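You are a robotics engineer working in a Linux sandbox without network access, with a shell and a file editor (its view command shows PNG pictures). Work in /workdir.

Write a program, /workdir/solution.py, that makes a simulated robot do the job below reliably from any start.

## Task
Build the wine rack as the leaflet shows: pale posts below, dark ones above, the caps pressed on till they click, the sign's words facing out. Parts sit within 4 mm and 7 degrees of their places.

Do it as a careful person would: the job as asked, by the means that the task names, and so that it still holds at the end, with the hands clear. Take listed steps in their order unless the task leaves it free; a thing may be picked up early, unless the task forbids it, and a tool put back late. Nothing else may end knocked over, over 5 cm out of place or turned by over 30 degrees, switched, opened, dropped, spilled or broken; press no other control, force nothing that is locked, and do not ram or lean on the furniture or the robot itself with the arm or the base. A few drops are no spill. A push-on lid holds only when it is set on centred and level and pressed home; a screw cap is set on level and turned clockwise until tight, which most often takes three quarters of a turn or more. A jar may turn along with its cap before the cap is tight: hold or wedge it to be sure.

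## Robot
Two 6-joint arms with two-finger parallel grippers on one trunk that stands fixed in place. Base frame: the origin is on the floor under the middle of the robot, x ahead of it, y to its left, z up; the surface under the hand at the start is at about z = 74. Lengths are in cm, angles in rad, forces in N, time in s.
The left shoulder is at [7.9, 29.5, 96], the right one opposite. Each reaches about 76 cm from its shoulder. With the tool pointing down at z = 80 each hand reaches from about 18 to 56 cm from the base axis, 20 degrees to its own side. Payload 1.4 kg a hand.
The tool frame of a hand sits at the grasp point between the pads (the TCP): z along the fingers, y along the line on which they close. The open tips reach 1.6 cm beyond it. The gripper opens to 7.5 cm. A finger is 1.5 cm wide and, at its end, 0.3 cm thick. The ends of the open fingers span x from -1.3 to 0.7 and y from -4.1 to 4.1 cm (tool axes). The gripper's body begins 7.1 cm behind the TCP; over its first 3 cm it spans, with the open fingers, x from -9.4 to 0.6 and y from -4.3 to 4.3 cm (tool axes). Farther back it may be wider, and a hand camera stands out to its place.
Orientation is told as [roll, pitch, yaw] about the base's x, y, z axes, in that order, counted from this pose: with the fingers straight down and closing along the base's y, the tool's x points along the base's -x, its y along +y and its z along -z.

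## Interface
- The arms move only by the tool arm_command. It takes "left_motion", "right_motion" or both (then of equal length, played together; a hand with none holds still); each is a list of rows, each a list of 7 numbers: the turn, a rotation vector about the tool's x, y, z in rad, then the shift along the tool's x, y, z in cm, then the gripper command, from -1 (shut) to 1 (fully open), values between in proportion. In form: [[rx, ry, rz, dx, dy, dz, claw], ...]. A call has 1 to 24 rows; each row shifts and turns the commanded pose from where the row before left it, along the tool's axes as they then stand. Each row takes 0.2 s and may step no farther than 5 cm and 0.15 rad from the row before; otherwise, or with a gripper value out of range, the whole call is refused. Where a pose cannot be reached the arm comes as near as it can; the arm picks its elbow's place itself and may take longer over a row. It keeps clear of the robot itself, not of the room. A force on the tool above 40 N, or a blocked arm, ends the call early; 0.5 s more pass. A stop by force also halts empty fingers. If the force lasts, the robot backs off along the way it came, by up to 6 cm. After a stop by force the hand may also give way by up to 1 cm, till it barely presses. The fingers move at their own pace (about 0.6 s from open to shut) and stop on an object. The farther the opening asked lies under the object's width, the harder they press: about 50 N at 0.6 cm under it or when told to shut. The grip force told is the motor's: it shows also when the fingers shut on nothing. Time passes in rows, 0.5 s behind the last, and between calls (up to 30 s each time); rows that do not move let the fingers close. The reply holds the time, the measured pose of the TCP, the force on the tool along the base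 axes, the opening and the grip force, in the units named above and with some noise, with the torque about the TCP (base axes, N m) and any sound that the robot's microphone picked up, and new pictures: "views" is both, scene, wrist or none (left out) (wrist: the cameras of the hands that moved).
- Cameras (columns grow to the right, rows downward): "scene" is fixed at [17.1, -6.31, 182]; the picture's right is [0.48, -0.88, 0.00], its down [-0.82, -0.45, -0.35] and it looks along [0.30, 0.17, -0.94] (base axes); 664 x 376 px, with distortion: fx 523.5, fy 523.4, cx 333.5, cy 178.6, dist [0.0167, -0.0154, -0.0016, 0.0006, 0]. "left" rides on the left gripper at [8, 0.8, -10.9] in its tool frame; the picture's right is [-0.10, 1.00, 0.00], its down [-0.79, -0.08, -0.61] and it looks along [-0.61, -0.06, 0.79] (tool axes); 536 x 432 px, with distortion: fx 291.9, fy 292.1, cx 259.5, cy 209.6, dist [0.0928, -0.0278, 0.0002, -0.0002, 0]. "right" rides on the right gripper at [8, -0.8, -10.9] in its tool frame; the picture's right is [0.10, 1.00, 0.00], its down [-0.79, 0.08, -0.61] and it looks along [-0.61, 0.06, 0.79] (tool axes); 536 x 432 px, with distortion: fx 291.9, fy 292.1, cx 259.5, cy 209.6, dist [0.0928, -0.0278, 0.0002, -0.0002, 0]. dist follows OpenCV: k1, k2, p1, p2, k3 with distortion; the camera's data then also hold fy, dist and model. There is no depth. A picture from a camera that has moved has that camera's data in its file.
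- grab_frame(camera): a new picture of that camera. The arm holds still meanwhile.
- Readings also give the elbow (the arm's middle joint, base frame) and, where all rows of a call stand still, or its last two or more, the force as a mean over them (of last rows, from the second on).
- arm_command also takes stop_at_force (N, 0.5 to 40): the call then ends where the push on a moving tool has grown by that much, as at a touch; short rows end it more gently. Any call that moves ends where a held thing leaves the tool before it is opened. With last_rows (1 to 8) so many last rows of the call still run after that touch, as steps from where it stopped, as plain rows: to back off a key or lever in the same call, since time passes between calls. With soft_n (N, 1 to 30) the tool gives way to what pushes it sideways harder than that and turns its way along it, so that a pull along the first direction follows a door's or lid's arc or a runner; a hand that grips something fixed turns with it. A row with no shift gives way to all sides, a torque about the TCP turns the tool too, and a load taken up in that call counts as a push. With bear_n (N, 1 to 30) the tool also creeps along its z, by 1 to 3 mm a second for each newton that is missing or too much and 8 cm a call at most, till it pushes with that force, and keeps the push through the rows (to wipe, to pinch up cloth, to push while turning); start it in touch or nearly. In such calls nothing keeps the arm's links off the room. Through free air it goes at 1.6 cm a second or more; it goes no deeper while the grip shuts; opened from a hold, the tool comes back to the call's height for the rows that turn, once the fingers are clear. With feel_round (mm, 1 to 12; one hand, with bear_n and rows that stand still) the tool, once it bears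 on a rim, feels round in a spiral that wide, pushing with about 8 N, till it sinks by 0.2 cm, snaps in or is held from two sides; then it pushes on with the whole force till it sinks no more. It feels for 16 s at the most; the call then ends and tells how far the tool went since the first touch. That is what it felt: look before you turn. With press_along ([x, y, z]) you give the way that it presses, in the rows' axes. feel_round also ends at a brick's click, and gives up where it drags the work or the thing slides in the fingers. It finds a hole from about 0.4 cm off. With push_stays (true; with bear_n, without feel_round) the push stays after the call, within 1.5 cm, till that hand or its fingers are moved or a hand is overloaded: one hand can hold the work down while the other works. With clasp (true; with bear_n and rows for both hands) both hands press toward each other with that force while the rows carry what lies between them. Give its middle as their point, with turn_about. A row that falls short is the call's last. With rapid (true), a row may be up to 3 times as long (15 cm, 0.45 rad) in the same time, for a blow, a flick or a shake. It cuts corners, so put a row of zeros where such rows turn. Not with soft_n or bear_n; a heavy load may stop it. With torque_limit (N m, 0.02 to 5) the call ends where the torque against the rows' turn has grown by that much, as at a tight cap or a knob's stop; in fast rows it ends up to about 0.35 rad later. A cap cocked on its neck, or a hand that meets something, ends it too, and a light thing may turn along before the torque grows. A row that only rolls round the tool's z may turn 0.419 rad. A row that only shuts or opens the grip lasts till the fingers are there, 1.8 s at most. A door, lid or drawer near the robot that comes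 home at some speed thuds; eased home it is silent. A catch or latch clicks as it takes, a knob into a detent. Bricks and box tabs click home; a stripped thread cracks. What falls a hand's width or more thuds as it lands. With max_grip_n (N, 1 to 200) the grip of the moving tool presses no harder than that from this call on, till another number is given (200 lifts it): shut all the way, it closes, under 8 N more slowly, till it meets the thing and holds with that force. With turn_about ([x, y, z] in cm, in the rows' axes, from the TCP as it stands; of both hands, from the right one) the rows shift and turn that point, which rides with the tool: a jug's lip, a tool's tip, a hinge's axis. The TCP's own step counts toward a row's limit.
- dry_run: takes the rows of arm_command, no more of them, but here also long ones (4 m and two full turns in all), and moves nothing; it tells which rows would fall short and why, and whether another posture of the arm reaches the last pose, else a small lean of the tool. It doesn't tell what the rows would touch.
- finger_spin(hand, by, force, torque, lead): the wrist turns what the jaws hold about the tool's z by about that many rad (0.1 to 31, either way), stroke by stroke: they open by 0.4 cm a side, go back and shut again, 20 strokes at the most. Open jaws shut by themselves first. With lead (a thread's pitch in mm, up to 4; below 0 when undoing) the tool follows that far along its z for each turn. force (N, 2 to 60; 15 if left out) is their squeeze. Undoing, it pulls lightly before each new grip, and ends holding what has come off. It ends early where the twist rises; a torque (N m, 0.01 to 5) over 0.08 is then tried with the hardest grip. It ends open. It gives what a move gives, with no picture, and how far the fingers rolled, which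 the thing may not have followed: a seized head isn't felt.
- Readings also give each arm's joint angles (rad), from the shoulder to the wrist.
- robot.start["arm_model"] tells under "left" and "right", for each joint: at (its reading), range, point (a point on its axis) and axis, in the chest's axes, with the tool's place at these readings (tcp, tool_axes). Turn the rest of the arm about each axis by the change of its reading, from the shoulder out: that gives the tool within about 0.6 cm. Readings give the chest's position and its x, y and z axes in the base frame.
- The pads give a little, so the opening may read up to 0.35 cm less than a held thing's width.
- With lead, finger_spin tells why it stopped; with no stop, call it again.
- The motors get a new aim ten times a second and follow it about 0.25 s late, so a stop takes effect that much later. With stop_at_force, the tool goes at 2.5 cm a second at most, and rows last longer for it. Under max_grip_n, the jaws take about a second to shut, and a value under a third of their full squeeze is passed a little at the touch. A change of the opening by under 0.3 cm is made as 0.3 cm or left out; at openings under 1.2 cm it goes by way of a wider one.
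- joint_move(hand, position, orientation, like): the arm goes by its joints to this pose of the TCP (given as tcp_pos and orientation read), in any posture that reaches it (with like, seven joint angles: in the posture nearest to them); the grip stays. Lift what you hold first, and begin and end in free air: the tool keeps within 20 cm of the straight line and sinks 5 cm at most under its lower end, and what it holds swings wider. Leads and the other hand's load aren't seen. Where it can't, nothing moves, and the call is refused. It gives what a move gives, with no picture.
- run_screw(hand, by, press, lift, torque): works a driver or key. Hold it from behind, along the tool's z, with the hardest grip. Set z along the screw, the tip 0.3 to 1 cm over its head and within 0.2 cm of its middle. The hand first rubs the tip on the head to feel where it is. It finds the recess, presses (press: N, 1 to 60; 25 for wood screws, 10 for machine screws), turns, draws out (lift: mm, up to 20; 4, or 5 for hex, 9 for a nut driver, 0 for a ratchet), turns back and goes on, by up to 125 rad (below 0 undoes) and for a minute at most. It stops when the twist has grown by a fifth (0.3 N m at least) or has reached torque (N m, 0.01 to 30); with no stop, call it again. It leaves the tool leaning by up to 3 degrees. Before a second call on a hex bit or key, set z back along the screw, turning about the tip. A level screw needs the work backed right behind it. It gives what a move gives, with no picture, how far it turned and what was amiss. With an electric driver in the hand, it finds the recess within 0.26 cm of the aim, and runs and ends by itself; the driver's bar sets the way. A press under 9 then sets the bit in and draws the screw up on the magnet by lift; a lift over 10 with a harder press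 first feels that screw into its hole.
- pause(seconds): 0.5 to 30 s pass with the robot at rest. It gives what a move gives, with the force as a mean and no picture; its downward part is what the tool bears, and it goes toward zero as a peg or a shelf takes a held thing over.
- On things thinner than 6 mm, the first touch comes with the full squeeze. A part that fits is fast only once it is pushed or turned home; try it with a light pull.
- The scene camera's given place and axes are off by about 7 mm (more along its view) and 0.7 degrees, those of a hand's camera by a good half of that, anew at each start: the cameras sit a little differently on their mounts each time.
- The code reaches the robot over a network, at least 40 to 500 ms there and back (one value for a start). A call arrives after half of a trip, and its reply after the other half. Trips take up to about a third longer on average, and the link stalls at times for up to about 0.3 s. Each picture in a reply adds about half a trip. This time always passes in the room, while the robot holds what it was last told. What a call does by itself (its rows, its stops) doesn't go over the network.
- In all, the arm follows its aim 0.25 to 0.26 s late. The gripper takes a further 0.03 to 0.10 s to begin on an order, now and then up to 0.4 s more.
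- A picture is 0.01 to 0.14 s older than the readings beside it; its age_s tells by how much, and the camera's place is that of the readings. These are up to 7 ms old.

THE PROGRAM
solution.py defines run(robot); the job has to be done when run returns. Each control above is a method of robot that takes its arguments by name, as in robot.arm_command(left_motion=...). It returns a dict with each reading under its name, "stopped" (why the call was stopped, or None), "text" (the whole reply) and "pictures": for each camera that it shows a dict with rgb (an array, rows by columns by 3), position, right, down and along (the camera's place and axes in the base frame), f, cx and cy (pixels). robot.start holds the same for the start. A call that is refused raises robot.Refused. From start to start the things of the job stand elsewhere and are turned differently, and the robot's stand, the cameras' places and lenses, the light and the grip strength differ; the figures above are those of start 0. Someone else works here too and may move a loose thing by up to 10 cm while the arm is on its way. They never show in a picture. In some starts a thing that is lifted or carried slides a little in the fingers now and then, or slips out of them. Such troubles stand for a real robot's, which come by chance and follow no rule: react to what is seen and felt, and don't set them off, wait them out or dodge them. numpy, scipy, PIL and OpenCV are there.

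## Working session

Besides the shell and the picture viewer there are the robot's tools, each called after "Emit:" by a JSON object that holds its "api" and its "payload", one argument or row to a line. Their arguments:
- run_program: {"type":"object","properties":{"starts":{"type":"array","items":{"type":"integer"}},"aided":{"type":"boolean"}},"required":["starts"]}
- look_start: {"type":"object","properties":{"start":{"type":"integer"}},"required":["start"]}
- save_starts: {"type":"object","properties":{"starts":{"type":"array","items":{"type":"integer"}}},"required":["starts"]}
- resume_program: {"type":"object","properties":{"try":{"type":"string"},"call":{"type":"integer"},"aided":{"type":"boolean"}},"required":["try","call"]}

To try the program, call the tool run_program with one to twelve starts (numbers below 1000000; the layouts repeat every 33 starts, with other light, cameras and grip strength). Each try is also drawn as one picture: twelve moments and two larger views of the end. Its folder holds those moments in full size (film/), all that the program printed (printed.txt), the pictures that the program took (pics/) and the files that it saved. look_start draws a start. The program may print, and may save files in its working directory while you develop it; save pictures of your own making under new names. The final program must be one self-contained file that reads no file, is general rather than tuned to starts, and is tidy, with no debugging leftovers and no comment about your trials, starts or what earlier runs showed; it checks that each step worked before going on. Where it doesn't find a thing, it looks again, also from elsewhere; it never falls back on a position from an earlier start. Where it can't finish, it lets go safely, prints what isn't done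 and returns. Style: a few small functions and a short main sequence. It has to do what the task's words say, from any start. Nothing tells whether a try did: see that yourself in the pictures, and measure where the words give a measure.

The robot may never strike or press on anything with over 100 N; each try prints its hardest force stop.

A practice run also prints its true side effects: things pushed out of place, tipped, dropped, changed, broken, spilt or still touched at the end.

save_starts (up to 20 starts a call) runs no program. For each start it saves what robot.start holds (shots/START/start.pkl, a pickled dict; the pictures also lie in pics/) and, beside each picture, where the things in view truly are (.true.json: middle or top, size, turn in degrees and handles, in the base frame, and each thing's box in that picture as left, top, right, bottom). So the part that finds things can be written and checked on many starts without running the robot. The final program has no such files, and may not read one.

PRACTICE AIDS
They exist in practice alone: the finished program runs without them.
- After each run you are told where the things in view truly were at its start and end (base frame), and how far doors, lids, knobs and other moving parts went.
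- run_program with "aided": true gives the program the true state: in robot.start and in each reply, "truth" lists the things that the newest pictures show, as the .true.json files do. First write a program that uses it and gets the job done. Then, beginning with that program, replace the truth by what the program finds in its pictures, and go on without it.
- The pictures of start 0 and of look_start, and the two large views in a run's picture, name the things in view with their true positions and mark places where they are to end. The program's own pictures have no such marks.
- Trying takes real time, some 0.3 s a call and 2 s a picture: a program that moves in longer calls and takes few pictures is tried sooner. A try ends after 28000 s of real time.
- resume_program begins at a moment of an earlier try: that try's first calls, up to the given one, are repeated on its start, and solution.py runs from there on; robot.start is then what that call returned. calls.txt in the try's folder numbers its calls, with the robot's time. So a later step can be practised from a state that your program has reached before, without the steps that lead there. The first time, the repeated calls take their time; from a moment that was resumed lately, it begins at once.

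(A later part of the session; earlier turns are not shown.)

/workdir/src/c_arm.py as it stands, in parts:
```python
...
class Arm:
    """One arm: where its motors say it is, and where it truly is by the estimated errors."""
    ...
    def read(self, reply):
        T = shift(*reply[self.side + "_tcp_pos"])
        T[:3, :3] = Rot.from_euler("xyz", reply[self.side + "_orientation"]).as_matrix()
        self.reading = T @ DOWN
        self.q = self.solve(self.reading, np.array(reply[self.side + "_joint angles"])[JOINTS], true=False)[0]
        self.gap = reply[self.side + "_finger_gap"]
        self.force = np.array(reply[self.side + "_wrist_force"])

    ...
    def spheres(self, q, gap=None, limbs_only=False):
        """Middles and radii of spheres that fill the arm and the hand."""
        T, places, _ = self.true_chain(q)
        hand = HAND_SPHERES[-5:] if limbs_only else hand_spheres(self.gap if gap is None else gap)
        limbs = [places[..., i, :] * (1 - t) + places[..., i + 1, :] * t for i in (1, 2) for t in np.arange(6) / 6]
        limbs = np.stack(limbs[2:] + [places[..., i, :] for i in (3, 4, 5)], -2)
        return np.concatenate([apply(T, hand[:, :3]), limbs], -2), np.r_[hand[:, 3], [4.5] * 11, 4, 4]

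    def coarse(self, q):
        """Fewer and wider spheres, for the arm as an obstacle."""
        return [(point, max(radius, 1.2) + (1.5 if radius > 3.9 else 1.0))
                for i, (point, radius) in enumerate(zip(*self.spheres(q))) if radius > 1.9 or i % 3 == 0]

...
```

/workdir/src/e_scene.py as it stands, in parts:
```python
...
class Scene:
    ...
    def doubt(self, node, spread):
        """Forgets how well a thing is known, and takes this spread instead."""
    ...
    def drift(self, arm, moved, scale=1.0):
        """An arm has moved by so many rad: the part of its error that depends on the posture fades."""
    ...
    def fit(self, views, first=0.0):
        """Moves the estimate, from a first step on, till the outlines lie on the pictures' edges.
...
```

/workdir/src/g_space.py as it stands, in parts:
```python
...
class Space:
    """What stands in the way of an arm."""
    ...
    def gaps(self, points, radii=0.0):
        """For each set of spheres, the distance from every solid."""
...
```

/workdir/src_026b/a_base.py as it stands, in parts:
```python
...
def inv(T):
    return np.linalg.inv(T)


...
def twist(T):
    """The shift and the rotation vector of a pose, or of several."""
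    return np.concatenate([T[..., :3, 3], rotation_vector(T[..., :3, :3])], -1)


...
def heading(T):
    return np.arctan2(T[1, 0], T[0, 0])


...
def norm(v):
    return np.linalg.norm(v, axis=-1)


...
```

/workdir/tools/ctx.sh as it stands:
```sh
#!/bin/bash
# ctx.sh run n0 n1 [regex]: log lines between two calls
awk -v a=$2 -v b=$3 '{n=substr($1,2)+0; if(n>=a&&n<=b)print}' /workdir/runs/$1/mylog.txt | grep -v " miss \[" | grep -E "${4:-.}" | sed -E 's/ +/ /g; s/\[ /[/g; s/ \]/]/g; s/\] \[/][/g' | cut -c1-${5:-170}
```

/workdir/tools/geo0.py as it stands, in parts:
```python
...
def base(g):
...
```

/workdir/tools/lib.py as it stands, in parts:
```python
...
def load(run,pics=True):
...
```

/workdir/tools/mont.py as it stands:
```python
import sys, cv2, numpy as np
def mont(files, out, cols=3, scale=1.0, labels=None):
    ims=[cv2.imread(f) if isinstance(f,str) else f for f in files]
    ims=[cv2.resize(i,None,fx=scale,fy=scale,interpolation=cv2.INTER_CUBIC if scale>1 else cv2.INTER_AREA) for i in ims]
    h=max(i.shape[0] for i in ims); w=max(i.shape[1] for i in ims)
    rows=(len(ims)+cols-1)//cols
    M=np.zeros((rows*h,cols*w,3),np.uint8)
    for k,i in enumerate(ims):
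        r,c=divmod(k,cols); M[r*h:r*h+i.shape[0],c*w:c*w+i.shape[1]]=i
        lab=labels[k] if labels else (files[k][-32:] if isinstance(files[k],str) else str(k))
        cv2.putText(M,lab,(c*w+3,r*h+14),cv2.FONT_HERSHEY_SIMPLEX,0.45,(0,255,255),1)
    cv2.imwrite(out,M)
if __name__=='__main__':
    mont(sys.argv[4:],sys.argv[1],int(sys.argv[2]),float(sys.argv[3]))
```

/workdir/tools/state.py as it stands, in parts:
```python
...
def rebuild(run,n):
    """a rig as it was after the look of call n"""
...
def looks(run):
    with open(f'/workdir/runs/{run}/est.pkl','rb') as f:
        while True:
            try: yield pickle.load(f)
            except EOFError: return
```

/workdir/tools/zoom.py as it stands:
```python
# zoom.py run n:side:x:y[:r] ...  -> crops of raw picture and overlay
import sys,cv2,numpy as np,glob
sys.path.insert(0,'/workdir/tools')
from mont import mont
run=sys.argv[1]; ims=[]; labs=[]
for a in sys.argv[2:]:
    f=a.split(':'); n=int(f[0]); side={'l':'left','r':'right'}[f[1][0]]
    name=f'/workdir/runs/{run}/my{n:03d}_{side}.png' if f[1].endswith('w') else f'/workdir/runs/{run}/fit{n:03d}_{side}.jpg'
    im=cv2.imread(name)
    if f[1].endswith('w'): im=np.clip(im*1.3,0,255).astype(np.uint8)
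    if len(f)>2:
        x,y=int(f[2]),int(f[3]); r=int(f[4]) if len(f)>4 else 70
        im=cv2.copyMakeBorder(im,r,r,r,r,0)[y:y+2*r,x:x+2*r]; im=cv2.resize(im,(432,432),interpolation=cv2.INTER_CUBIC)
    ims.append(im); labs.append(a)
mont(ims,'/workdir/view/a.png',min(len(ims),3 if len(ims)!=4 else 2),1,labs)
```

```bash
cd /workdir; tools/ctx.sh 030_start48 19 66 . 150 | grep -v viewpoint | head -70; cat src/l_arrange.py
```

```text
[19 35s] base [(0.84), (0.49)]
[19 35s] found [('mat', [47.0, -29.0], (0.94)), ('rail', [29.0, 40.0], (0.87)), ('rail', [35.0, 42.0], (0.93)), ('rail', [41.0, 44.0], (0.93)), ('rail
[19 35s] found []
[19 35s] found []
[19 35s] found []
[19 35s] found []
[19 35s] found []
[19 35s] found []
[19 35s] lettered [(0.32), (-0.1), (1.12), (0.1)]
[19 35s] lettered [(0.32), (-0.1), (1.12), (0.1)]
[19 35s] lettered [(0.32), (-0.1), (1.12), (0.1)]
[19 35s] lettered [(0.32), (-0.1), (1.12), (0.1)]
[19 35s] lettered [(0.32), (-0.1), (1.12), (0.1)]
[19 35s] move right 1 [30.66 -36.49 84.54]
[21 53s] move right 1 [32.64 -39.06 84.95]
[23 59s] move right 1 [29.52 -36.94 84.58]
[25 65s] match 86 104 [26.21 -36.98 75.18][0.75 -0.65 0.09][-0.09 0.03 1.]
[25 65s] match 86 104 [26.2 -36.98 75.17][-0.6 0.8 -0.05][-0.06 0.02 1.]
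[25 65s] match 84 107 [26.2 -36.97 75.18][-0.84 -0.54 -0.06][-0.07 0. 1.]
[25 65s] match 84 104 [26.19 -36.98 75.17][-0.33 0.94 -0.04][-0.05 0.03 1.]
[25 65s] match 86 105 [26.21 -36.99 75.17][0.76 -0.65 0.09][-0.07 0.05 1.]
[25 65s] match 86 143 [26.23 -36.99 74.71][-0.97 0.21 -0.07][0.07 -0.02 -1.]
[25 65s] match 84 143 [26.22 -36.98 74.71][-0.96 0.28 -0.06][0.06 -0.02 -1.]
[25 65s] match 86 142 [26.23 -36.98 74.71][0.86 -0.5 0.07][0.07 -0.02 -1.]
[25 65s] match 83 105 [26.19 -36.97 75.17][0.67 0.74 0.03][-0.05 0.01 1.]
[25 65s] match 85 144 [26.22 -36.97 74.71][0.89 -0.45 0.06][0.06 -0.01 -1.]
[25 65s] match 86 143 [26.21 -36.98 74.7][0.9 0.43 0.04][0.05 -0.01 -1.]
[25 65s] match 82 109 [26.23 -36.89 75.28][-0.19 -0.96 -0.2][-0.16 -0.17 0.97]
[25 65s] EXAMINED cap 0.80 [26.21 -36.98 75.18] x [0.75 -0.65 0.09] z [-0.09 0.03 1.]
[25 65s] BASE [45.91 4.63] 15.31 to [40. 3.] -9.69 21.40 21.40
[25 65s] move left 2 [54.99 14.7 81.56]
[26 98s] move right 2 [31.13 6.6 82.11]
[34 111s] pinched [0.75, 0.76]
[35 114s] dragged [41.76 2.29] -3.54 [(array([5.3, 0.7, -1.2]), 0.75), (array([0.9, -7. , 3.3]), 0.75)]
[36 116s] dragged [40.12 2.64] -8.81 [(array([4.1, 0.5, 0.3]), 0.73), (array([0.7, -8.6, 3.7]), 0.75)]
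[40 122s] TROUBLE a pose was out of reach
[43 125s] TROUBLE a pose was out of reach
[46 128s] TROUBLE a pose was out of reach
[49 130s] TROUBLE a pose was out of reach
[52 133s] TROUBLE a pose was out of reach
[55 135s] TROUBLE a pose was out of reach
[58 138s] TROUBLE a pose was out of reach
[61 140s] TROUBLE a pose was out of reach
# ---------------------------------------------------------------- sliding the base into reach

RIM_POINTS = np.array([(x, y, 1) for x in np.linspace(-16, 16, 17) for y in np.linspace(-9.85, 9.85, 11)
                       if abs(x) == 16 or abs(y) == 9.85])


def slide(start, end, count):
    """Poses on the straight way from one pose on the table to another."""
    step, turn = end[:3, 3] - start[:3, 3], wrap(heading(end) - heading(start))
    return np.array([shift(*t * step) @ start @ flat(0, 0, 0, t * turn) for t in np.linspace(0, 1, count)])


def travel(start, end):
    """How far the base's rim moves from one pose to another."""
    return norm(apply(end, RIM_POINTS) - apply(start, RIM_POINTS)).max(-1)


def in_the_way(rig, goals):
    """For each goal of the base, the things that it would meet on its way there."""
    others = [part for part in rig.scene.parts if part is not rig.base and part.parent is None]
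    swept = np.array([apply(slide(rig.base.T, goal, 7), RIM_POINTS) for goal in goals])
    gaps = np.array([Space(None, [], [part]).gaps(swept).min(-1) for part in others])
    met = (gaps < np.minimum(gaps[..., :1] - 0.1, 2.2)).any(-1)
    return [list(itertools.compress(others, column)) for column in met.T]


def fetching_costs(rig, kind):
    """For each arm and grasp, what it costs to get a part of this kind into the hand, if need be by way of the table."""
    parts = sorted(loose(rig, kind), key=lambda part: part.T[0, 3])[:3]
    direct = np.min([Grips(rig, part, part.T, True).cost for part in parts] or [np.zeros((2, 1))], 0)
    return HANDLING[kind].costs / 2 + np.minimum(direct - direct.min(), {"sign": 8, "rail": 4}.get(kind, 0.5))


def best_place(rig):
    """The pose of the base at which all seats are well in reach, for the least shifting of things."""
    front, T = rig.edges[0], rig.base.T
    goals = [flat(x, y, T[2, 3], heading(T) + turn) for x in np.arange(30, 47, 2) for y in np.arange(-12, 16, 3)
             for turn in np.radians([0, -12, 12, -25, 25, -40, 40])]
    goals = np.array([T] + [goal for goal in goals if apply(goal, RIM_POINTS)[:, 0].min() > front - 1])
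    costs = np.array([sum(np.inf if part in rig.stuck or part.fallen else {"cap": 1.5, "rail": 5}.get(part.kind, np.inf) for part in met)
                      for met in in_the_way(rig, goals)])
    costs[1:] += 2 + travel(T, goals[1:]) / 6
    costs += np.maximum(0, 23 - apply(goals, RIM_POINTS)[..., 0].min(1)) / 2
    seats = sorted(sum(rig.steps, []), key=lambda seat: (len(seat.corners) == 1, -seat.level if seat.corners else -1.5))
    fetching = {kind: fetching_costs(rig, kind) for kind in {seat.kind for seat in seats}}
    for i, seat in enumerate(seats):
        kept = np.r_[0, 1 + np.argsort(costs[1:])[:min(np.isfinite(costs[1:]).sum(), max(30, 600 >> i))]]
        goals, costs, handling = goals[kept], costs[kept], HANDLING[seat.kind]
        poses = (goals[:, None] @ seat.local() @ handling.turns[::1 + (len(handling.turns) > 2)]).reshape(-1, 4, 4)
        options = [stances(Space(arm, TRUNK + rig.fixed, []), poses, handling.grasps, handling.opening, DEPTH[seat.kind] + rise)[0] + extra[:, None] + tight
                   for arm, extra in zip(rig.arms, fetching[seat.kind]) for rise, tight in ((2.8, 0), (1.6, 1.5))[:1 + (seat.level == 2)]]
        costs += 2 * np.min(options, (0, 1)).reshape(len(goals), -1).min(1)
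    for best in np.argsort(costs)[:np.isfinite(costs).sum()]:
        if best == 0 or dowel_holds(rig, goals[best]):
            log("BASE", T[:2, 3], np.degrees(heading(T)), "to", goals[best][:2, 3], np.degrees(heading(goals[best])), costs[best], costs.min())  # dev
            return goals[best]
    raise Trouble("there is no room to build the rack in")


def dowel_holds(rig, goal):
    """For each arm the tool's pose on the base, and its joint angles, to take the base by two dowels to a pose."""
    handling, choices, met = DOWELS, [], in_the_way(rig, [goal])[0]
    parts = [part for part in rig.scene.parts if part not in met and part.parent is None]
    holds = np.array([shift(*corner) @ turn for corner in CORNERS for turn in handling.turns])
    for arm in rig.arms:
        costs, q = stances(rig.workspace(arm, None, parts), rig.base.T @ holds, handling.grasps, handling.opening, 1)
        costs += stances(rig.workspace(arm, rig.base, parts), goal @ holds, handling.grasps, handling.opening, 1)[0]
        costs += handling.costs[:, None] + np.abs(apply(rig.base.T, holds[:, :3, 3])[:, 1] - arm.pivots[0, 1]) / 30 + rig.whim(costs.shape)
        order = np.argsort(costs, None)[:np.isfinite(costs).sum()]
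        choices.append([(costs[g, h], holds[h] @ handling.grasps[g], q[g, h]) for g, h in zip(*np.unravel_index(order, costs.shape))])
    left, right = rig.arms
    for ours, theirs in sorted(itertools.product(*choices), key=lambda pair: pair[0][0] + pair[1][0]):
        (_, hold, q), (_, other_hold, other_q) = ours, theirs
        if norm(hold[:2, 3] - other_hold[:2, 3]) > 20 and Space(left, [], [], right.coarse(other_q)).gaps(*left.spheres(q)).min() > 4:
            return [(left, hold, q), (right, other_hold, other_q)]
    return None


def drag(rig, goal):
    """Pinches two dowels and slides the base toward a pose."""
    base = rig.base
    holds = dowel_holds(rig, goal)
    if not holds:
        raise Trouble("the base cannot be taken by both hands")
    make_room(rig, rig.arms[0], holds[0][2])
    for arm, hold, q in holds:
        rig.move(arm, arm.solve(base.T @ hold @ shift(z=-BACK), q)[0], DOWELS.opening + 1)
    for arm, hold, _ in holds:
        close_in(rig, arm, base, hold)
    rig.set_fingers(0.0, *rig.arms)
    log("pinched", [arm.gap for arm in rig.arms])  # dev
    if min(arm.gap for arm in rig.arms) < 0.4:
        raise Trouble("a hand missed its dowel")
    aim, start = goal, base.T
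    for _ in range(4):
        way = slide(start, aim, int(travel(start, aim)) + 2)[1:]
        rig.play({arm: arm.led(arm.reach(way @ hold)) for arm, hold, _ in holds}, rest=2)
        (a, b), (u, v) = np.swapaxes([(arm.world()[:3, 3], hold[:3, 3]) for arm, hold, _ in holds], 0, 1)
        yaw = np.arctan2(*(b - a)[1::-1]) - np.arctan2(*(v - u)[1::-1])
        base.T = flat(*(a + b)[:2] / 2, base.T[2, 3], yaw) @ shift(*-(u + v)[:2] / 2)
        log("dragged", base.T[:2, 3], np.degrees(heading(base.T)), [(arm.force, arm.gap) for arm in rig.arms])  # dev
        if travel(base.T, goal) < 1:
            break
        start, aim = aim, aim @ inv(base.T) @ goal
    rig.relax(*rig.arms)
    rig.set_fingers(DOWELS.opening + 1, *rig.arms)
    set_down(rig, base, base.T, 0.7)
    for arm in rig.arms:
        rig.withdraw(arm, back=6)
    check(rig, base, *rig.arms)


def finished(rig, T):
    """The parts of the rack up to its top rails, with the base at this pose."""
    return [Part("base", T)] + [Part(seat.kind, T @ seat.local()) for seat in sum(rig.steps[:-1], [])]


def arrange(rig):
    """Clears the base's way and slides it to where the whole rack can be reached."""
    goal = best_place(rig)
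    way = [Part("base", T) for T in slide(rig.base.T, goal, 4)]
    for part in in_the_way(rig, [goal])[0]:
        spots = thinned(free_spots(rig, part, way), (30, part.T[1, 3]), 30)
        if not stage(rig, part, spots, among=rig.scene.parts + finished(rig, goal)):
            rig.stuck.append(part)
            raise Trouble(f"a {part.kind} cannot be taken out of the way")
    for _ in range(3):
        if travel(rig.base.T, goal) > 1.6:
            drag(rig, goal)
    rig.arranged = True
    return True


def right_caps(rig):
    """Sets up a cap that lies on its side; tells whether there is none left that can be reached now."""
    for cap in loose(rig, "cap"):
        if cap.fallen and salvage(rig, cap):
            return set_aside(rig, cap.parent.parent)
    return True


def deal_caps(rig):
    """Gives each corner its cap, and brings out those that the finished rack would keep from the hand that needs them."""
    caps, seats, rack = [cap for cap in loose(rig, "cap") if not cap.fallen], rig.steps[-1], finished(rig, rig.base.T)
    if not caps:
        return True
    takings = [Grips(rig, cap, cap.T, True, rack) for cap in caps]
    leavings = [Grips(rig, caps[0], seat.pose(), False, rack) for seat in seats]
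    costs = np.array([[min((taking.cost + leaving.cost).min(), 20) for leaving in leavings] for taking in takings])
    for i, j in zip(*linear_sum_assignment(costs)):
        seats[j].wanted = caps[i]
        if costs[i, j] > 6:
            spots = thinned(free_spots(rig, caps[i]), (30, rig.arms[leavings[j].cost.min(1).argmin()].pivots[0, 1] / 1.5), 30)
            stage(rig, caps[i], spots, leavings[j], rack + loose(rig, "cap"))
    return True
```

```bash
cd /workdir; python3 - <<'E'
import sys; sys.path.insert(0,'/workdir/tools')
from lib import *
L=load('030_start48',False)
for n in (33,35,36,37,38,39,40,41,42,43,46,64):
    d=L[n]; print(n,d['right_tcp_pos'],d['right_joint angles'],d['left_tcp_pos'],{k:len(v) for k,v in d['kw'].items()},[l[:230] for l in d['text'].splitlines() if 'reach' in l])
E
awk '{n=substr($1,2)+0; if(n>=36&&n<=44)print}' runs/030_start48/mylog.txt | sed -E 's/ +/ /g' | cut -c1-200; grep -c . runs/030_start48/mylog.txt; grep "found \[(" runs/030_start48/mylog.txt | sed 's/.*dark post/dark post/' | cut -c1-400
```

```text
33 [30.52, 7.95, 78.03] [0.965, 0.805, 0.0, 1.494, 0.675, 1.264, -1.035] [56.93, 14.85, 78.0] {'right_motion': 4} []
35 [28.1, 10.24, 78.1] [1.065, 0.834, 0.0, 1.438, 0.637, 1.44, -0.475] [55.7, 7.87, 78.18] {'left_motion': 16, 'right_motion': 16} []
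36 [27.26, 11.78, 78.16] [1.101, 0.89, 0.0, 1.332, 0.7, 1.485, -0.337] [54.57, 6.87, 78.18] {'left_motion': 6, 'right_motion': 6} []
37 [27.36, 11.59, 78.15] [1.1, 0.89, 0.0, 1.328, 0.707, 1.491, -0.337] [54.64, 7.04, 78.12] {'left_motion': 1, 'right_motion': 1} []
38 [27.45, 11.57, 78.19] [1.096, 0.89, 0.0, 1.328, 0.709, 1.489, -0.339] [54.64, 7.02, 78.14] {'left_motion': 2, 'right_motion': 2} []
39 [27.45, 11.57, 78.19] [1.096, 0.89, 0.0, 1.328, 0.709, 1.489, -0.339] [50.92, 7.94, 82.2] {'left_motion': 6} []
40 [27.25, 10.06, 82.9] [1.084, 0.789, 0.0, 1.314, 0.85, 1.482, -0.353] [50.91, 7.94, 82.2] {'right_motion': 6} ['right hand out of reach, approached as far as the arm can: row 5 (row 5: the arm would meet the other arm; short by 0.8 cm and 0.017 rad)']
41 [27.53, 10.16, 83.2] [1.08, 0.791, 0.0, 1.299, 0.86, 1.482, -0.356] [50.59, 8.08, 82.01] {'left_motion': 1, 'right_motion': 1} []
42 [27.53, 10.17, 83.22] [1.08, 0.791, 0.0, 1.299, 0.86, 1.482, -0.356] [50.6, 8.08, 82.04] {'left_motion': 2} []
43 [27.54, 10.17, 83.23] [1.08, 0.791, 0.0, 1.299, 0.86, 1.482, -0.356] [50.6, 8.08, 82.04] {'left_motion': 7} ['left hand out of reach, approached as far as the arm can: row 1 (row 1: the arm would meet the other arm; short by 1.5 cm and 0.017 rad)']
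46 [27.62, 10.13, 83.24] [1.079, 0.789, 0.0, 1.299, 0.86, 1.482, -0.356] [50.55, 8.05, 82.03] {'left_motion': 7} ['left hand out of reach, approached as far as the arm can: row 1 (row 1: the arm would meet the other arm; short by 1.5 cm and 0.017 rad)']
64 [28.66, 10.48, 83.65] [1.066, 0.824, 0.0, 1.22, 0.911, 1.489, -0.389] [48.49, 8.62, 83.19] {'left_motion': 7} ['left hand out of reach, approached as far as the arm can: row 2 (row 2: the arm would meet the other arm; short by 0.4 cm and 0.0 rad)']
[36 116s] dragged [40.12 2.64] -8.81 [(array([4.1, 0.5, 0.3]), 0.73), (array([ 0.7, -8.6, 3.7]), 0.75)]
[39 121s] l 5 miss [-0.22 0.08 -0.7 ] [ 0.06 1. -0.42 0.73 0.17 0.31] [ 1 -1 1 1 1 1] [ 2.1 -1.1 -0.2]
[40 122s] TROUBLE a pose was out of reach
[43 125s] TROUBLE a pose was out of reach
66
dark post', [53.0, -31.0], (0.79)), ('cap', [26.0, -37.0], (0.44)), ('cap', [32.0, -15.0], (0.88)), ('cap', [27.0, -14.0], (0.82)), ('cap', [60.0, -18.0], (0.91)), ('stand', [32.0, -24.0], (0.62)), ('sign', [32.0, -24.0], (0.83))]
```

View /workdir/runs/030_start48/film.png

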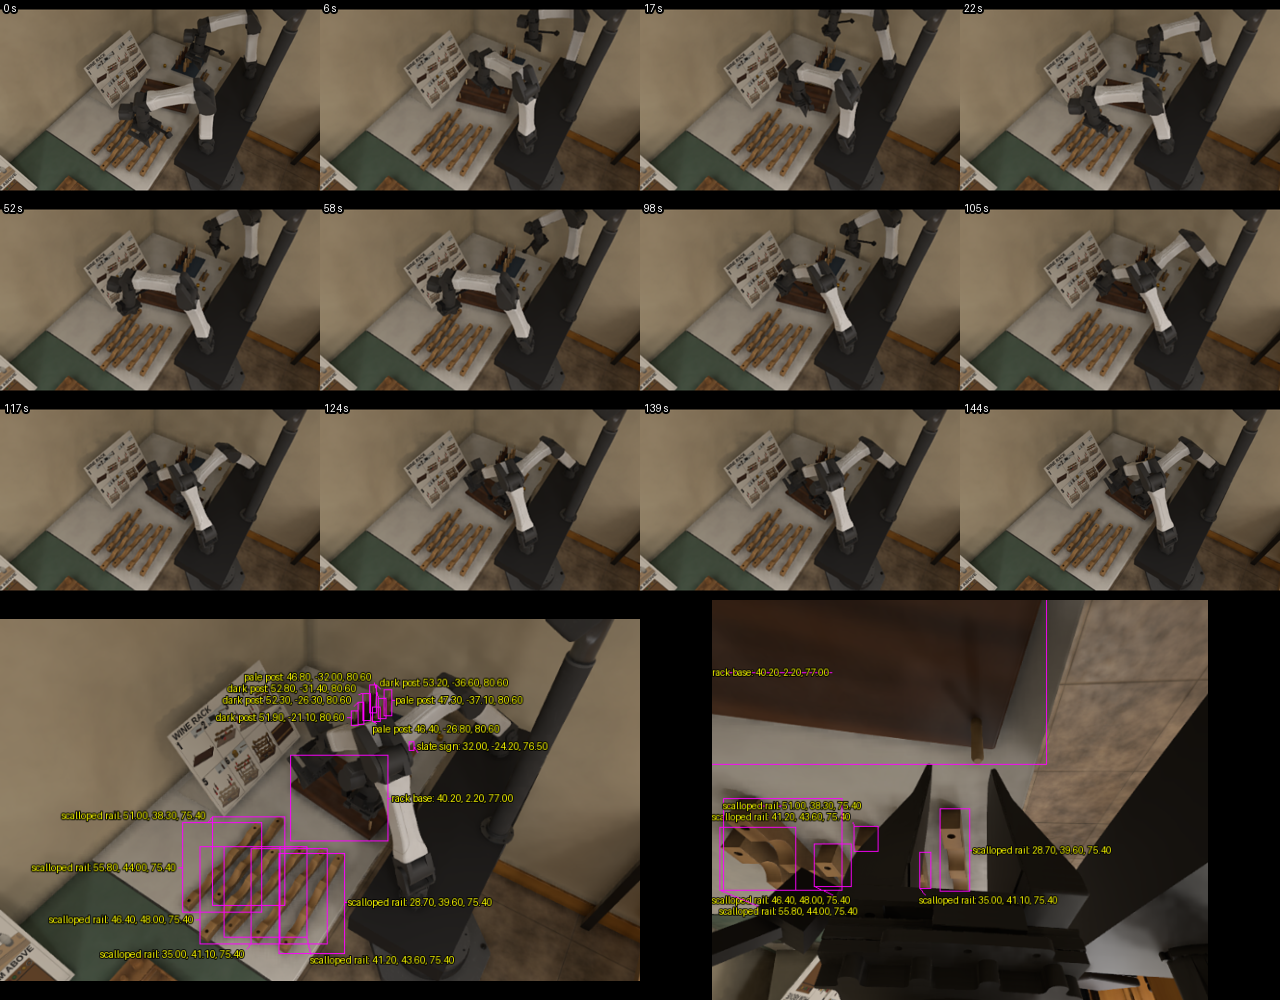

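```bash
cd /workdir; cat > tools/t34.py <<'E'
import sys; sys.path.insert(0,'/workdir/tools')
from lib import *
def arms_of(L):
    d0=L[0]; d0['pictures']={c:{**p,'rgb':np.zeros((432,536,3))} for c,p in d0['pics'].items()}
    return [Arm(s,d0) for s in('left','right')]
def gap(l,r):
    (a,ra),(b,rb)=l.spheres(l.q),r.spheres(r.q); G=norm(a[:,None]-b)-ra[:,None]-rb; i,j=np.unravel_index(G.argmin(),G.shape)
    return G.min(),int(i-len(a)),int(j-len(b)),Space(l,[],[],r.coarse(r.q)).gaps(a,ra).min()
if __name__=='__main__':
  L=load('030_start48',False); l,r=arms_of(L)
  for n in (33,35,36,39,40,43,52,58,64):
    l.read(L[n]); r.read(L[n]); print(n,np.round(gap(l,r),2))
  for run in sorted(glob.glob('/workdir/runs/0[23]*')):
    run=os.path.basename(run)
    if run<'025': continue
    try: L=load(run,False); l,r=arms_of(L)
    except Exception: continue
    out=[]
    for d in L:
        if 'would meet' in d.get('text',''): l.read(d); r.read(d); out.append((d['n'],d['text'].split('would meet ')[1][:10],np.round(gap(l,r),1).tolist()))
    if out and run!='030_start48': print(run,out[:3])
E
python3 tools/t34.py
```

```text
33 [ 4.68 -5.   -2.    3.18]
35 [ 2.23 -6.   -3.    0.73]
36 [ 0.97 -6.   -3.   -0.53]
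39 [ 1.26 -5.   -3.   -0.24]
40 [-0.27 -6.   -3.   -1.77]
43 [-0.53 -6.   -3.   -2.03]
52 [-1.09 -6.   -3.   -2.59]
58 [-1.5 -6.  -3.  -3. ]
64 [-1.89 -5.   -3.   -3.39]
025_start19 [(70, "the robot'", [19.2, -13.0, -2.0, 17.7])]
025_start6 [(359, 'the other ', [3.2, -2.0, -57.0, 2.4]), (361, 'the other ', [3.2, -2.0, -57.0, 2.4]), (363, 'the other ', [3.0, -2.0, -57.0, 2.3])]
026_start17 [(818, "the robot'", [13.1, -2.0, -63.0, 11.5]), (828, "the robot'", [13.3, -2.0, -63.0, 11.7]), (831, "the robot'", [13.1, -2.0, -13.0, 11.6])]
028_start38 [(489, "the robot'", [5.2, -2.0, -63.0, 3.9]), (499, "the robot'", [5.1, -2.0, -63.0, 3.7]), (512, "the robot'", [4.1, -2.0, -75.0, 2.5])]
```

```bash
cd /workdir; tools/ctx.sh 030_start42 19 226 'CARRY|PROBE|TROUBLE|SEATED|DELIVER|ASIDE|gripped|SALV|NUDGE|EXAM|GONE|BASE|lettered|meeting|SEEK' 150 | uniq | head -70
```

```text
[19 38s] lettered [(0.03), (-0.1), (0.1), (0.1)]
[21 54s] lettered [(0.01), (-0.1), (0.82), (0.1)]
[23 60s] lettered [(0.08), (-0.78), (0.82), (-0.48)]
[23 60s] BASE [42.72 2.5] -171.90 to [40. 3.] 176.10 25.09 25.09
[39 120s] CARRY sign [35.99 -27.87 74.39] to [40.89 11.58 75.74] right grasp 19 way 0 cost 2.98 1.27
[47 136s] gripped sign 0.50 [-0.04 0.13 0.04 -0. -0.01 0.]
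[60 165s] PROBE sign 0 [[-0.15 0. 0.09][-0.15 0. 0.09]][0. 0.]
[63 171s] SEATED? [[0.05 0.09 0.91][0.05 0.06 0.91]] share 0.61 grip [-0.61 -0. -0.42 0. 0.02 -0.]
[76 196s] PROBE sign 0 [[0.06 0.06 0.35][0.05 0.07 0.33]][0. 0.]
[79 202s] SEATED? [[0.06 0.07 0.89][0.06 0.06 0.93]] share 0.66 grip [-0.64 -0.01 -0.44 0. 0.02 -0.]
[90 222s] PROBE sign 0 [[0.05 -0.04 0.08][0.05 -0.02 0.08]][0. 0.]
[93 228s] SEATED? [[0.04 0.08 0.91][0.04 0.06 0.93]] share 0.64 grip [-0.65 -0.01 -0.47 0. 0.03 -0.]
[94 231s] TROUBLE the sign does not go on
[96 235s] DELIVER sign right 1.00
[110 262s] PROBE sign 0 [[0.09 -0.11 1.04][0.08 -0.1 0.96]][0. 0.]
[119 278s] PROBE sign 1 [[0.12 0.02 1.03][0.1 0.02 0.95]][0. -0.09]
[124 286s] PROBE sign 2 [[0.01 -0.01 1.08][0.01 -0. 1.04]][-0. 0.13]
[130 296s] PROBE sign 3 [[0.08 0.02 1.05][0.07 -0. 1.]][0. -0.16]
[136 307s] PROBE sign 4 [[0.17 -0.01 1.04][0.15 -0.03 0.91]][-0. 0.18]
[141 316s] PROBE sign 5 [[0.15 0.2 1.04][0.13 0.16 0.98]][0. -0.2]
[145 323s] PROBE sign 6 [[0.14 0.07 1.05][0.12 0.06 0.96]][-0. 0.22]
[151 334s] PROBE sign 7 [[0.03 -0.08 1.][0.01 -0.07 0.93]][0. -0.24]
[157 344s] PROBE sign 8 [[0.18 -0.05 1.03][0.16 -0.01 0.91]][-0. 0.25]
[165 358s] PROBE sign 9 [[0. -0.12 1.][-0. -0.13 0.98]][0. -0.27]
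[165 358s] TROUBLE the sign does not go on
[168 363s] ASIDE sign [29.4 -25.] tilt 0.00 [0. 0. 1.]
[185 411s] EXAMINED sign 0.80 [29.87 -25.29 76.12] x [0.01 1. 0.01] z [-0.19 -0.01 0.98]
[185 411s] lettered [(-0.1), (-0.08), (0.1), (-0.35)]
[185 411s] NUDGE sign right [28.96 -20.84 77.23][32.02 -28.24 77.23] 1.19
[207 504s] EXAMINED sign 0.41 [56.54 -27.15 74.54] x [-0.03 -1. 0.02] z [-1. 0.03 0.01]
[207 504s] lettered [(-0.94), (-0.0), (0.0), (0.0)]
[207 504s] TROUBLE no sign can be reached
[210 520s] TROUBLE no sign can be reached
[213 527s] TROUBLE no sign can be reached
[216 533s] TROUBLE no sign can be reached
[219 539s] TROUBLE no sign can be reached
[222 547s] TROUBLE no sign can be reached
```

```bash
cd /workdir; tools/ctx.sh 030_start42 39 64 . 170; ls runs/030_start42/fit0[456]* | xargs -n1 basename | tr '\n' ' '; python3 tools/zoom.py 030_start42 52:l 52:r 63:l 63:r
```

```text
[39 120s] checkpoint
[39 120s] CARRY sign [35.99 -27.87 74.39] to [40.89 11.58 75.74] right grasp 19 way 0 cost 2.98 1.27
[39 120s] move left 1 [27.2 34.09 103.17]
[41 125s] move right 2 [35.66 -30.81 81.27]
[47 136s] gripped sign 0.50 [-0.04 0.13 0.04 -0. -0.01 0.]
[48 138s] move right 2 [40.72 11.58 82.28]
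[49 143s] viewpoint left 4.92 [-90. 25.] 36.00 1.00
[49 143s] move left 1 [45.66 31.13 90.52]
[52 150s] look: change [[0.29 -0.03 -0.2][0.31 -0.04 -0.11]] share 0.88 grip [-0.19 0. 0.24 0. 0.01 -0.]
[57 159s] look: change [[0.02 0.02 0.02][0.01 0.02 -0.01]] share 0.79 grip [-0.18 -0. 0.24 -0. 0.01 0.]
[59 164s] hover [[0.05 -0.03 1.3][0.05 -0.03 1.28]]
[60 165s] PROBE sign 0 [[-0.15 0. 0.09][-0.15 0. 0.09]][0. 0.]
[62 170s] push 3 [1.1 -0.3 0.1] 
[63 171s] refit [297, 302]
[63 171s] SEATED? [[0.05 0.09 0.91][0.05 0.06 0.91]] share 0.61 grip [-0.61 -0. -0.42 0. 0.02 -0.]
fit044_right.jpg fit052_left.jpg fit052_right.jpg fit057_left.jpg fit057_right.jpg fit063_left.jpg fit063_right.jpg fit066_left.jpg fit066_right.jpg 
```

View /workdir/view/a.png

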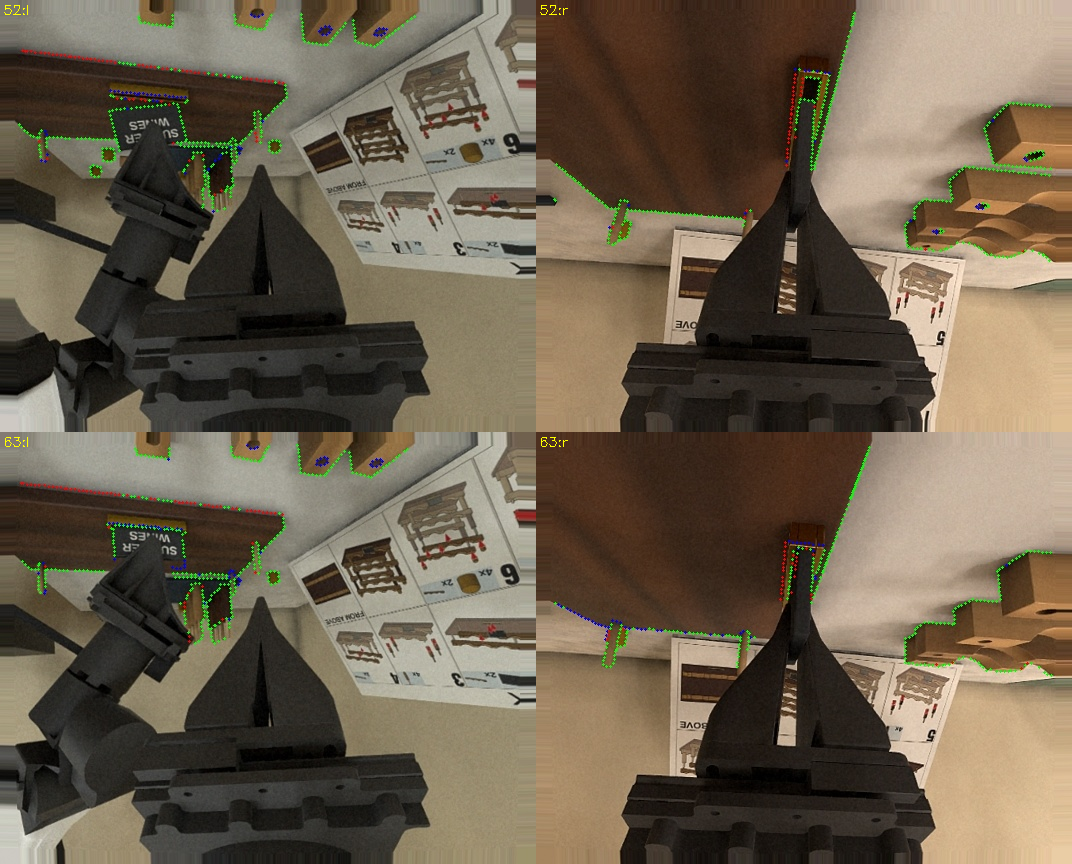

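```bash
cd /workdir; for r in runs/02[6-9]* runs/030*; do grep -A12 "PROBE sign" $r/mylog.txt | grep -m2 "SEATED" | sed -E 's/ +/ /g; s/\[ /[/g; s/ \]/]/g; s/grip.*//' | sed "s|^|${r:5} |"; done | cut -c1-110; tools/ctx.sh 030_start42 23 40 . 170; cat > tools/t35.py <<'E'
import sys; sys.path.insert(0,'/workdir/tools')
from state import *
run='030_start42'
for n,parts,arms in list(looks(run))[:14]:
    print(n,[(k,t,T[:3,3].round(2),round(np.degrees(heading(T)),1)) for k,T,st,t in parts if k=='base'])
for n in (52,63):
    rig=rebuild(run,n); T0=rig.base.T
    for k in range(3):
        rig.scene.doubt(rig.base,[1,1,1,.002,.002,.05]); 
        for a in rig.arms: rig.scene.drift(a,1,3)
        t=rig.scene.fit(rig.seen); print(n,t[rig.base],twist(inv(T0)@rig.base.T))
E
cd tools; python3 t35.py
```

```text
026_start17 [93 244s] SEATED? [[-0.11 0.07 0.32] [-0.12 0.04 0.19]] share 0.65 
026_start20 [54 150s] SEATED? [[-0.03 0.03 0.06] [-0.04 -0.02 0.09]] share 0.63 
026_start28 [72 180s] SEATED? [[-0.02 0.07 0.13] [-0.01 0.07 0.11]] share 0.65 
026_start31 [77 202s] SEATED? [[-0.17 0.04 -0.11] [-0.16 -0.02 -0.06]] share 0.40 
027_start34 [134 344s] SEATED? [[-0.02 0.05 0.13] [-0.05 0.04 0.04]] share 0.55 
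027_start46 [172 391s] SEATED? [[0.14 0.03 0.13] [0.14 0.03 0.07]] share 0.64 
027_start50 [122 320s] SEATED? [[-0.11 0.07 0.94] [-0.12 0.02 1.04]] share 0.88 
027_start50 [132 338s] SEATED? [[-0.01 0.03 0.05] [-0.02 -0. 0.09]] share 0.60 
027_start57 [149 381s] SEATED? [[0.13 0.04 0.03] [0.13 0.06 -0.03]] share 0.41 
028_start35 [69 173s] SEATED? [[0.04 -0.03 -0.15] [0.07 -0.04 -0.11]] share 0.43 
028_start38 [65 203s] SEATED? [[-0.07 -0.27 -0.03] [-0.03 -0.28 0.16]] share 0.60 
028_start40 [82 226s] SEATED? [[0.05 0.01 0.08] [0.06 0. 0.12]] share 0.55 
028_start49 [76 221s] SEATED? [[-0.02 -0.23 0.01] [0.01 -0.23 0.16]] share 0.74 
029_start38 [65 199s] SEATED? [[-0.05 -0.3 0.03] [-0.02 -0.3 0.23]] share 0.56 
029_start41 [50 152s] SEATED? [[0.12 -0.26 0.04] [0.11 -0.26 0.22]] share 0.78 
029_start44 [90 207s] SEATED? [[0.06 -0.11 -0.09] [0.05 -0.11 -0.09]] share 0.49 
029_start45 [85 201s] SEATED? [[0.02 0.02 0.9] [0.02 0.05 0.88]] share 0.69 
029_start45 [112 242s] SEATED? [[0. 0.12 0.95] [0. 0.13 0.98]] share 0.75 
029_start47 [60 168s] SEATED? [[0.08 -0.05 1.03] [0.05 -0.06 1.06]] share 0.88 
029_start47 [71 188s] SEATED? [[-0.01 0.13 0.12] [-0.02 0.12 0.09]] share 0.67 
029_start48 [63 165s] SEATED? [[0.11 -0.12 0.08] [0.1 -0.13 0.15]] share 0.38 
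029_start49 [83 181s] SEATED? [[0.02 -0.08 0.05] [0.03 -0.08 0.09]] share 0.56 
029_start51 [71 150s] SEATED? [[0.06 -0.22 0.04] [0.04 -0.22 0.17]] share 0.72 
030_start36 [74 208s] SEATED? [[0. 0.07 0.57] [-0. 0.03 0.66]] share 0.68 
030_start36 [89 239s] SEATED? [[0.07 0.12 0.93] [0.07 0.1 0.86]] share 0.68 
030_start42 [63 171s] SEATED? [[0.05 0.09 0.91] [0.05 0.06 0.91]] share 0.61 
030_start42 [79 202s] SEATED? [[0.06 0.07 0.89] [0.06 0.06 0.93]] share 0.66 
030_start43 [58 169s] SEATED? [[-0.02 0.13 -0.06] [0.02 0.11 -0.05]] share 0.48 
[23 60s] lettered [(0.08), (-0.78), (0.82), (-0.48)]
[23 60s] lettered [(0.08), (-0.78), (0.82), (-0.48)]
[23 60s] lettered [(0.08), (-0.78), (0.82), (-0.48)]
[23 60s] BASE [42.72 2.5] -171.90 to [40. 3.] 176.10 25.09 25.09
[23 60s] move left 1 [54.33 11.09 81.55]
[24 95s] move right 1 [29.51 4.3 82.06]
[32 108s] pinched [0.76, 0.74]
[33 111s] dragged [41.27 3.18] 179.89 [(array([-0.5, 4.3, 0.7]), 0.74), (array([-0.3, -4.8, 1.5]), 0.74)]
[34 113s] dragged [40.28 2.9] 176.58 [(array([5.4, 2.9, 0.2]), 0.76), (array([2.6, -0.1, 1.2]), 0.74)]
[39 120s] checkpoint
[39 120s] CARRY sign [35.99 -27.87 74.39] to [40.89 11.58 75.74] right grasp 19 way 0 cost 2.98 1.27
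[39 120s] move left 1 [27.2 34.09 103.17]
21 [('base', array([55, 45]), array([42.72,  2.5 , 73.94]), np.float64(-171.9))]
23 [('base', array([92, 74]), array([42.72,  2.5 , 73.94]), np.float64(-171.9))]
26 [('base', array([221, 141]), array([42.77,  2.45, 73.94]), np.float64(-171.8))]
29 [('base', array([201, 168]), array([42.77,  2.53, 73.94]), np.float64(-171.9))]
39 [('base', array([406, 312]), array([40.56,  3.04, 73.94]), np.float64(177.8))]
44 [('base', array([88, 55]), array([40.58,  3.03, 73.95]), np.float64(177.8))]
52 [('base', array([389, 256]), array([40.57,  3.04, 73.94]), np.float64(177.7))]
57 [('base', array([395, 254]), array([40.56,  3.04, 73.94]), np.float64(177.7))]
63 [('base', array([391, 246]), array([40.56,  3.04, 73.94]), np.float64(177.7))]
66 [('base', array([374, 242]), array([40.56,  3.04, 73.94]), np.float64(177.6))]
71 [('base', array([399, 246]), array([40.55,  3.05, 73.94]), np.float64(177.6))]
79 [('base', array([391, 236]), array([40.55,  3.05, 73.94]), np.float64(177.6))]
82 [('base', array([392, 248]), array([40.55,  3.05, 73.94]), np.float64(177.6))]
87 [('base', array([375, 241]), array([40.55,  3.05, 73.94]), np.float64(177.6))]
52 [392 288] [ 0.07  0.04  0.08 -0.   -0.   -0.  ]
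52 [384 284] [ 0.08  0.04  0.08 -0.01 -0.   -0.  ]
52 [390 297] [ 0.09  0.04  0.09 -0.01 -0.    0.  ]
63 [349 256] [ 0.04  0.06  0.1  -0.   -0.    0.  ]
63 [345 253] [ 0.06  0.07  0.1  -0.   -0.    0.  ]
63 [351 259] [ 0.04  0.07  0.09 -0.01 -0.    0.  ]
```

```bash
cd /workdir; tools/ctx.sh 030_start42 79 131 'look:|PROBE|SEATED|viewp|refit' 150; ls runs/030_start42/fit1[012]* | xargs -n1 basename | tr '\n' ' '
```

```text
[79 202s] refit [286, 305]
[79 202s] SEATED? [[0.06 0.07 0.89][0.06 0.06 0.93]] share 0.66 grip [-0.64 -0.01 -0.44 0. 0.02 -0.]
[82 207s] refit [348, 391]
[82 207s] look: change [[-0.08 -0.03 -0.73][-0.09 -0. -0.78]] share 0.76 grip [-0.16 -0.01 0.17 0. 0.01 0.]
[87 216s] look: change [[-0.01 0.06 -0.][-0.01 0.05 -0.]] share 0.87 grip [-0.16 -0.01 0.17 0. 0.01 0.]
[90 222s] PROBE sign 0 [[0.05 -0.04 0.08][0.05 -0.02 0.08]][0. 0.]
[93 228s] refit [297, 304]
[93 228s] SEATED? [[0.04 0.08 0.91][0.04 0.06 0.93]] share 0.64 grip [-0.65 -0.01 -0.47 0. 0.03 -0.]
[97 237s] viewpoint left 4.21 [-90. 37.] 36.00 1.00
[100 244s] refit [307, 335]
[100 244s] look: change [[0.08 0.01 -0.76][0.06 0.04 -0.9]] share 0.83 grip [-0.18 -0.01 0.2 0. 0.01 0.]
[105 253s] look: change [[-0.06 0.01 -0.02][-0.05 0. 0.03]] share 0.79 grip [-0.17 -0. 0.19 0. 0.01 0.]
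[110 262s] PROBE sign 0 [[0.09 -0.11 1.04][0.08 -0.1 0.96]][0. 0.]
[111 263s] look: change [[0.02 0.21 -0.1][0.01 0.18 -0.15]] share 0.79 grip [-0.17 0. 0.18 0. 0.01 -0.]
[116 272s] look: change [[0.06 -0.06 -0.02][0.06 -0.04 -0.04]] share 0.77 grip [-0.17 0.01 0.17 0. 0.01 -0.]
[119 278s] PROBE sign 1 [[0.12 0.02 1.03][0.1 0.02 0.95]][0. -0.09]
[120 278s] look: change [[-0.05 0.1 0.08][-0.05 0.09 0.08]] share 0.77 grip [-0.17 0.01 0.16 -0. 0.01 -0.]
[124 286s] PROBE sign 2 [[0.01 -0.01 1.08][0.01 -0. 1.04]][-0. 0.13]
[125 287s] look: change [[0.02 0.05 0.04][0.01 0.06 0.03]] share 0.85 grip [-0.16 0. 0.15 0. 0.01 0.]
[130 296s] PROBE sign 3 [[0.08 0.02 1.05][0.07 -0. 1.]][0. -0.16]
[131 297s] look: change [[0.07 -0.02 0.04][0.07 -0.01 0.04]] share 0.75 grip [-0.16 0. 0.15 0. 0.01 0.]
fit100_left.jpg fit100_right.jpg fit105_left.jpg fit105_right.jpg fit111_left.jpg fit111_right.jpg fit116_left.jpg fit116_right.jpg fit120_left.jpg fit120_right.jpg fit125_left.jpg fit125_right.jpg 
```

```bash
cd /workdir; python3 tools/zoom.py 030_start42 87:r:270:130:75 105:r:270:130:75 111:r:270:130:75 116:r:270:130:75 120:r:270:130:75 125:r:270:130:75; python3 - <<'E'
import sys; sys.path.insert(0,'/workdir/tools')
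from state import *
L=load('030_start42',False)
for d in L[60:140]:
    t=[(np.round(t['centre'],2).tolist(),round(t['yaw'],1)) for t in d.get('truth') or [] if t['name'] in('rack base','slate sign')]
    if d['pics'] and t: print(d['n'],t)
E
```

```text
63 [([39.2, 3.6, 77.0], 179.0), ([39.4, 12.2, 77.9], 179.0)]
66 [([39.2, 3.6, 77.0], 179.0), ([38.8, 12.1, 79.4], 179.0)]
71 [([39.2, 3.6, 77.0], 179.0), ([39.2, 12.3, 80.1], 179.0)]
79 [([39.2, 3.6, 77.0], 179.0), ([39.4, 12.2, 77.9], 179.0)]
82 [([39.2, 3.6, 77.0], 179.0), ([39.0, 12.2, 80.0], 179.0)]
87 [([39.2, 3.6, 77.0], 179.0), ([38.8, 12.0, 79.7], 179.0)]
93 [([39.2, 3.6, 77.0], 179.0), ([39.4, 12.2, 77.9], 179.0)]
100 [([39.2, 3.6, 77.0], 179.0), ([39.0, 12.1, 79.4], 179.0)]
105 [([39.2, 3.6, 77.0], 179.0), ([39.0, 12.2, 79.9], 179.0)]
111 [([39.2, 3.6, 77.0], 179.0), ([39.0, 12.2, 79.2], 179.0)]
116 [([39.2, 3.6, 77.0], 179.0), ([39.1, 12.1, 79.6], 179.0)]
120 [([39.2, 3.6, 77.0], 179.0), ([39.0, 12.4, 79.4], 179.0)]
125 [([39.2, 3.6, 77.0], 179.0), ([39.0, 12.0, 79.4], 179.0)]
131 [([39.2, 3.6, 77.0], 179.0), ([39.1, 12.3, 79.4], 179.0)]
137 [([39.2, 3.6, 77.0], 179.0), ([39.0, 12.1, 79.4], 179.0)]
```

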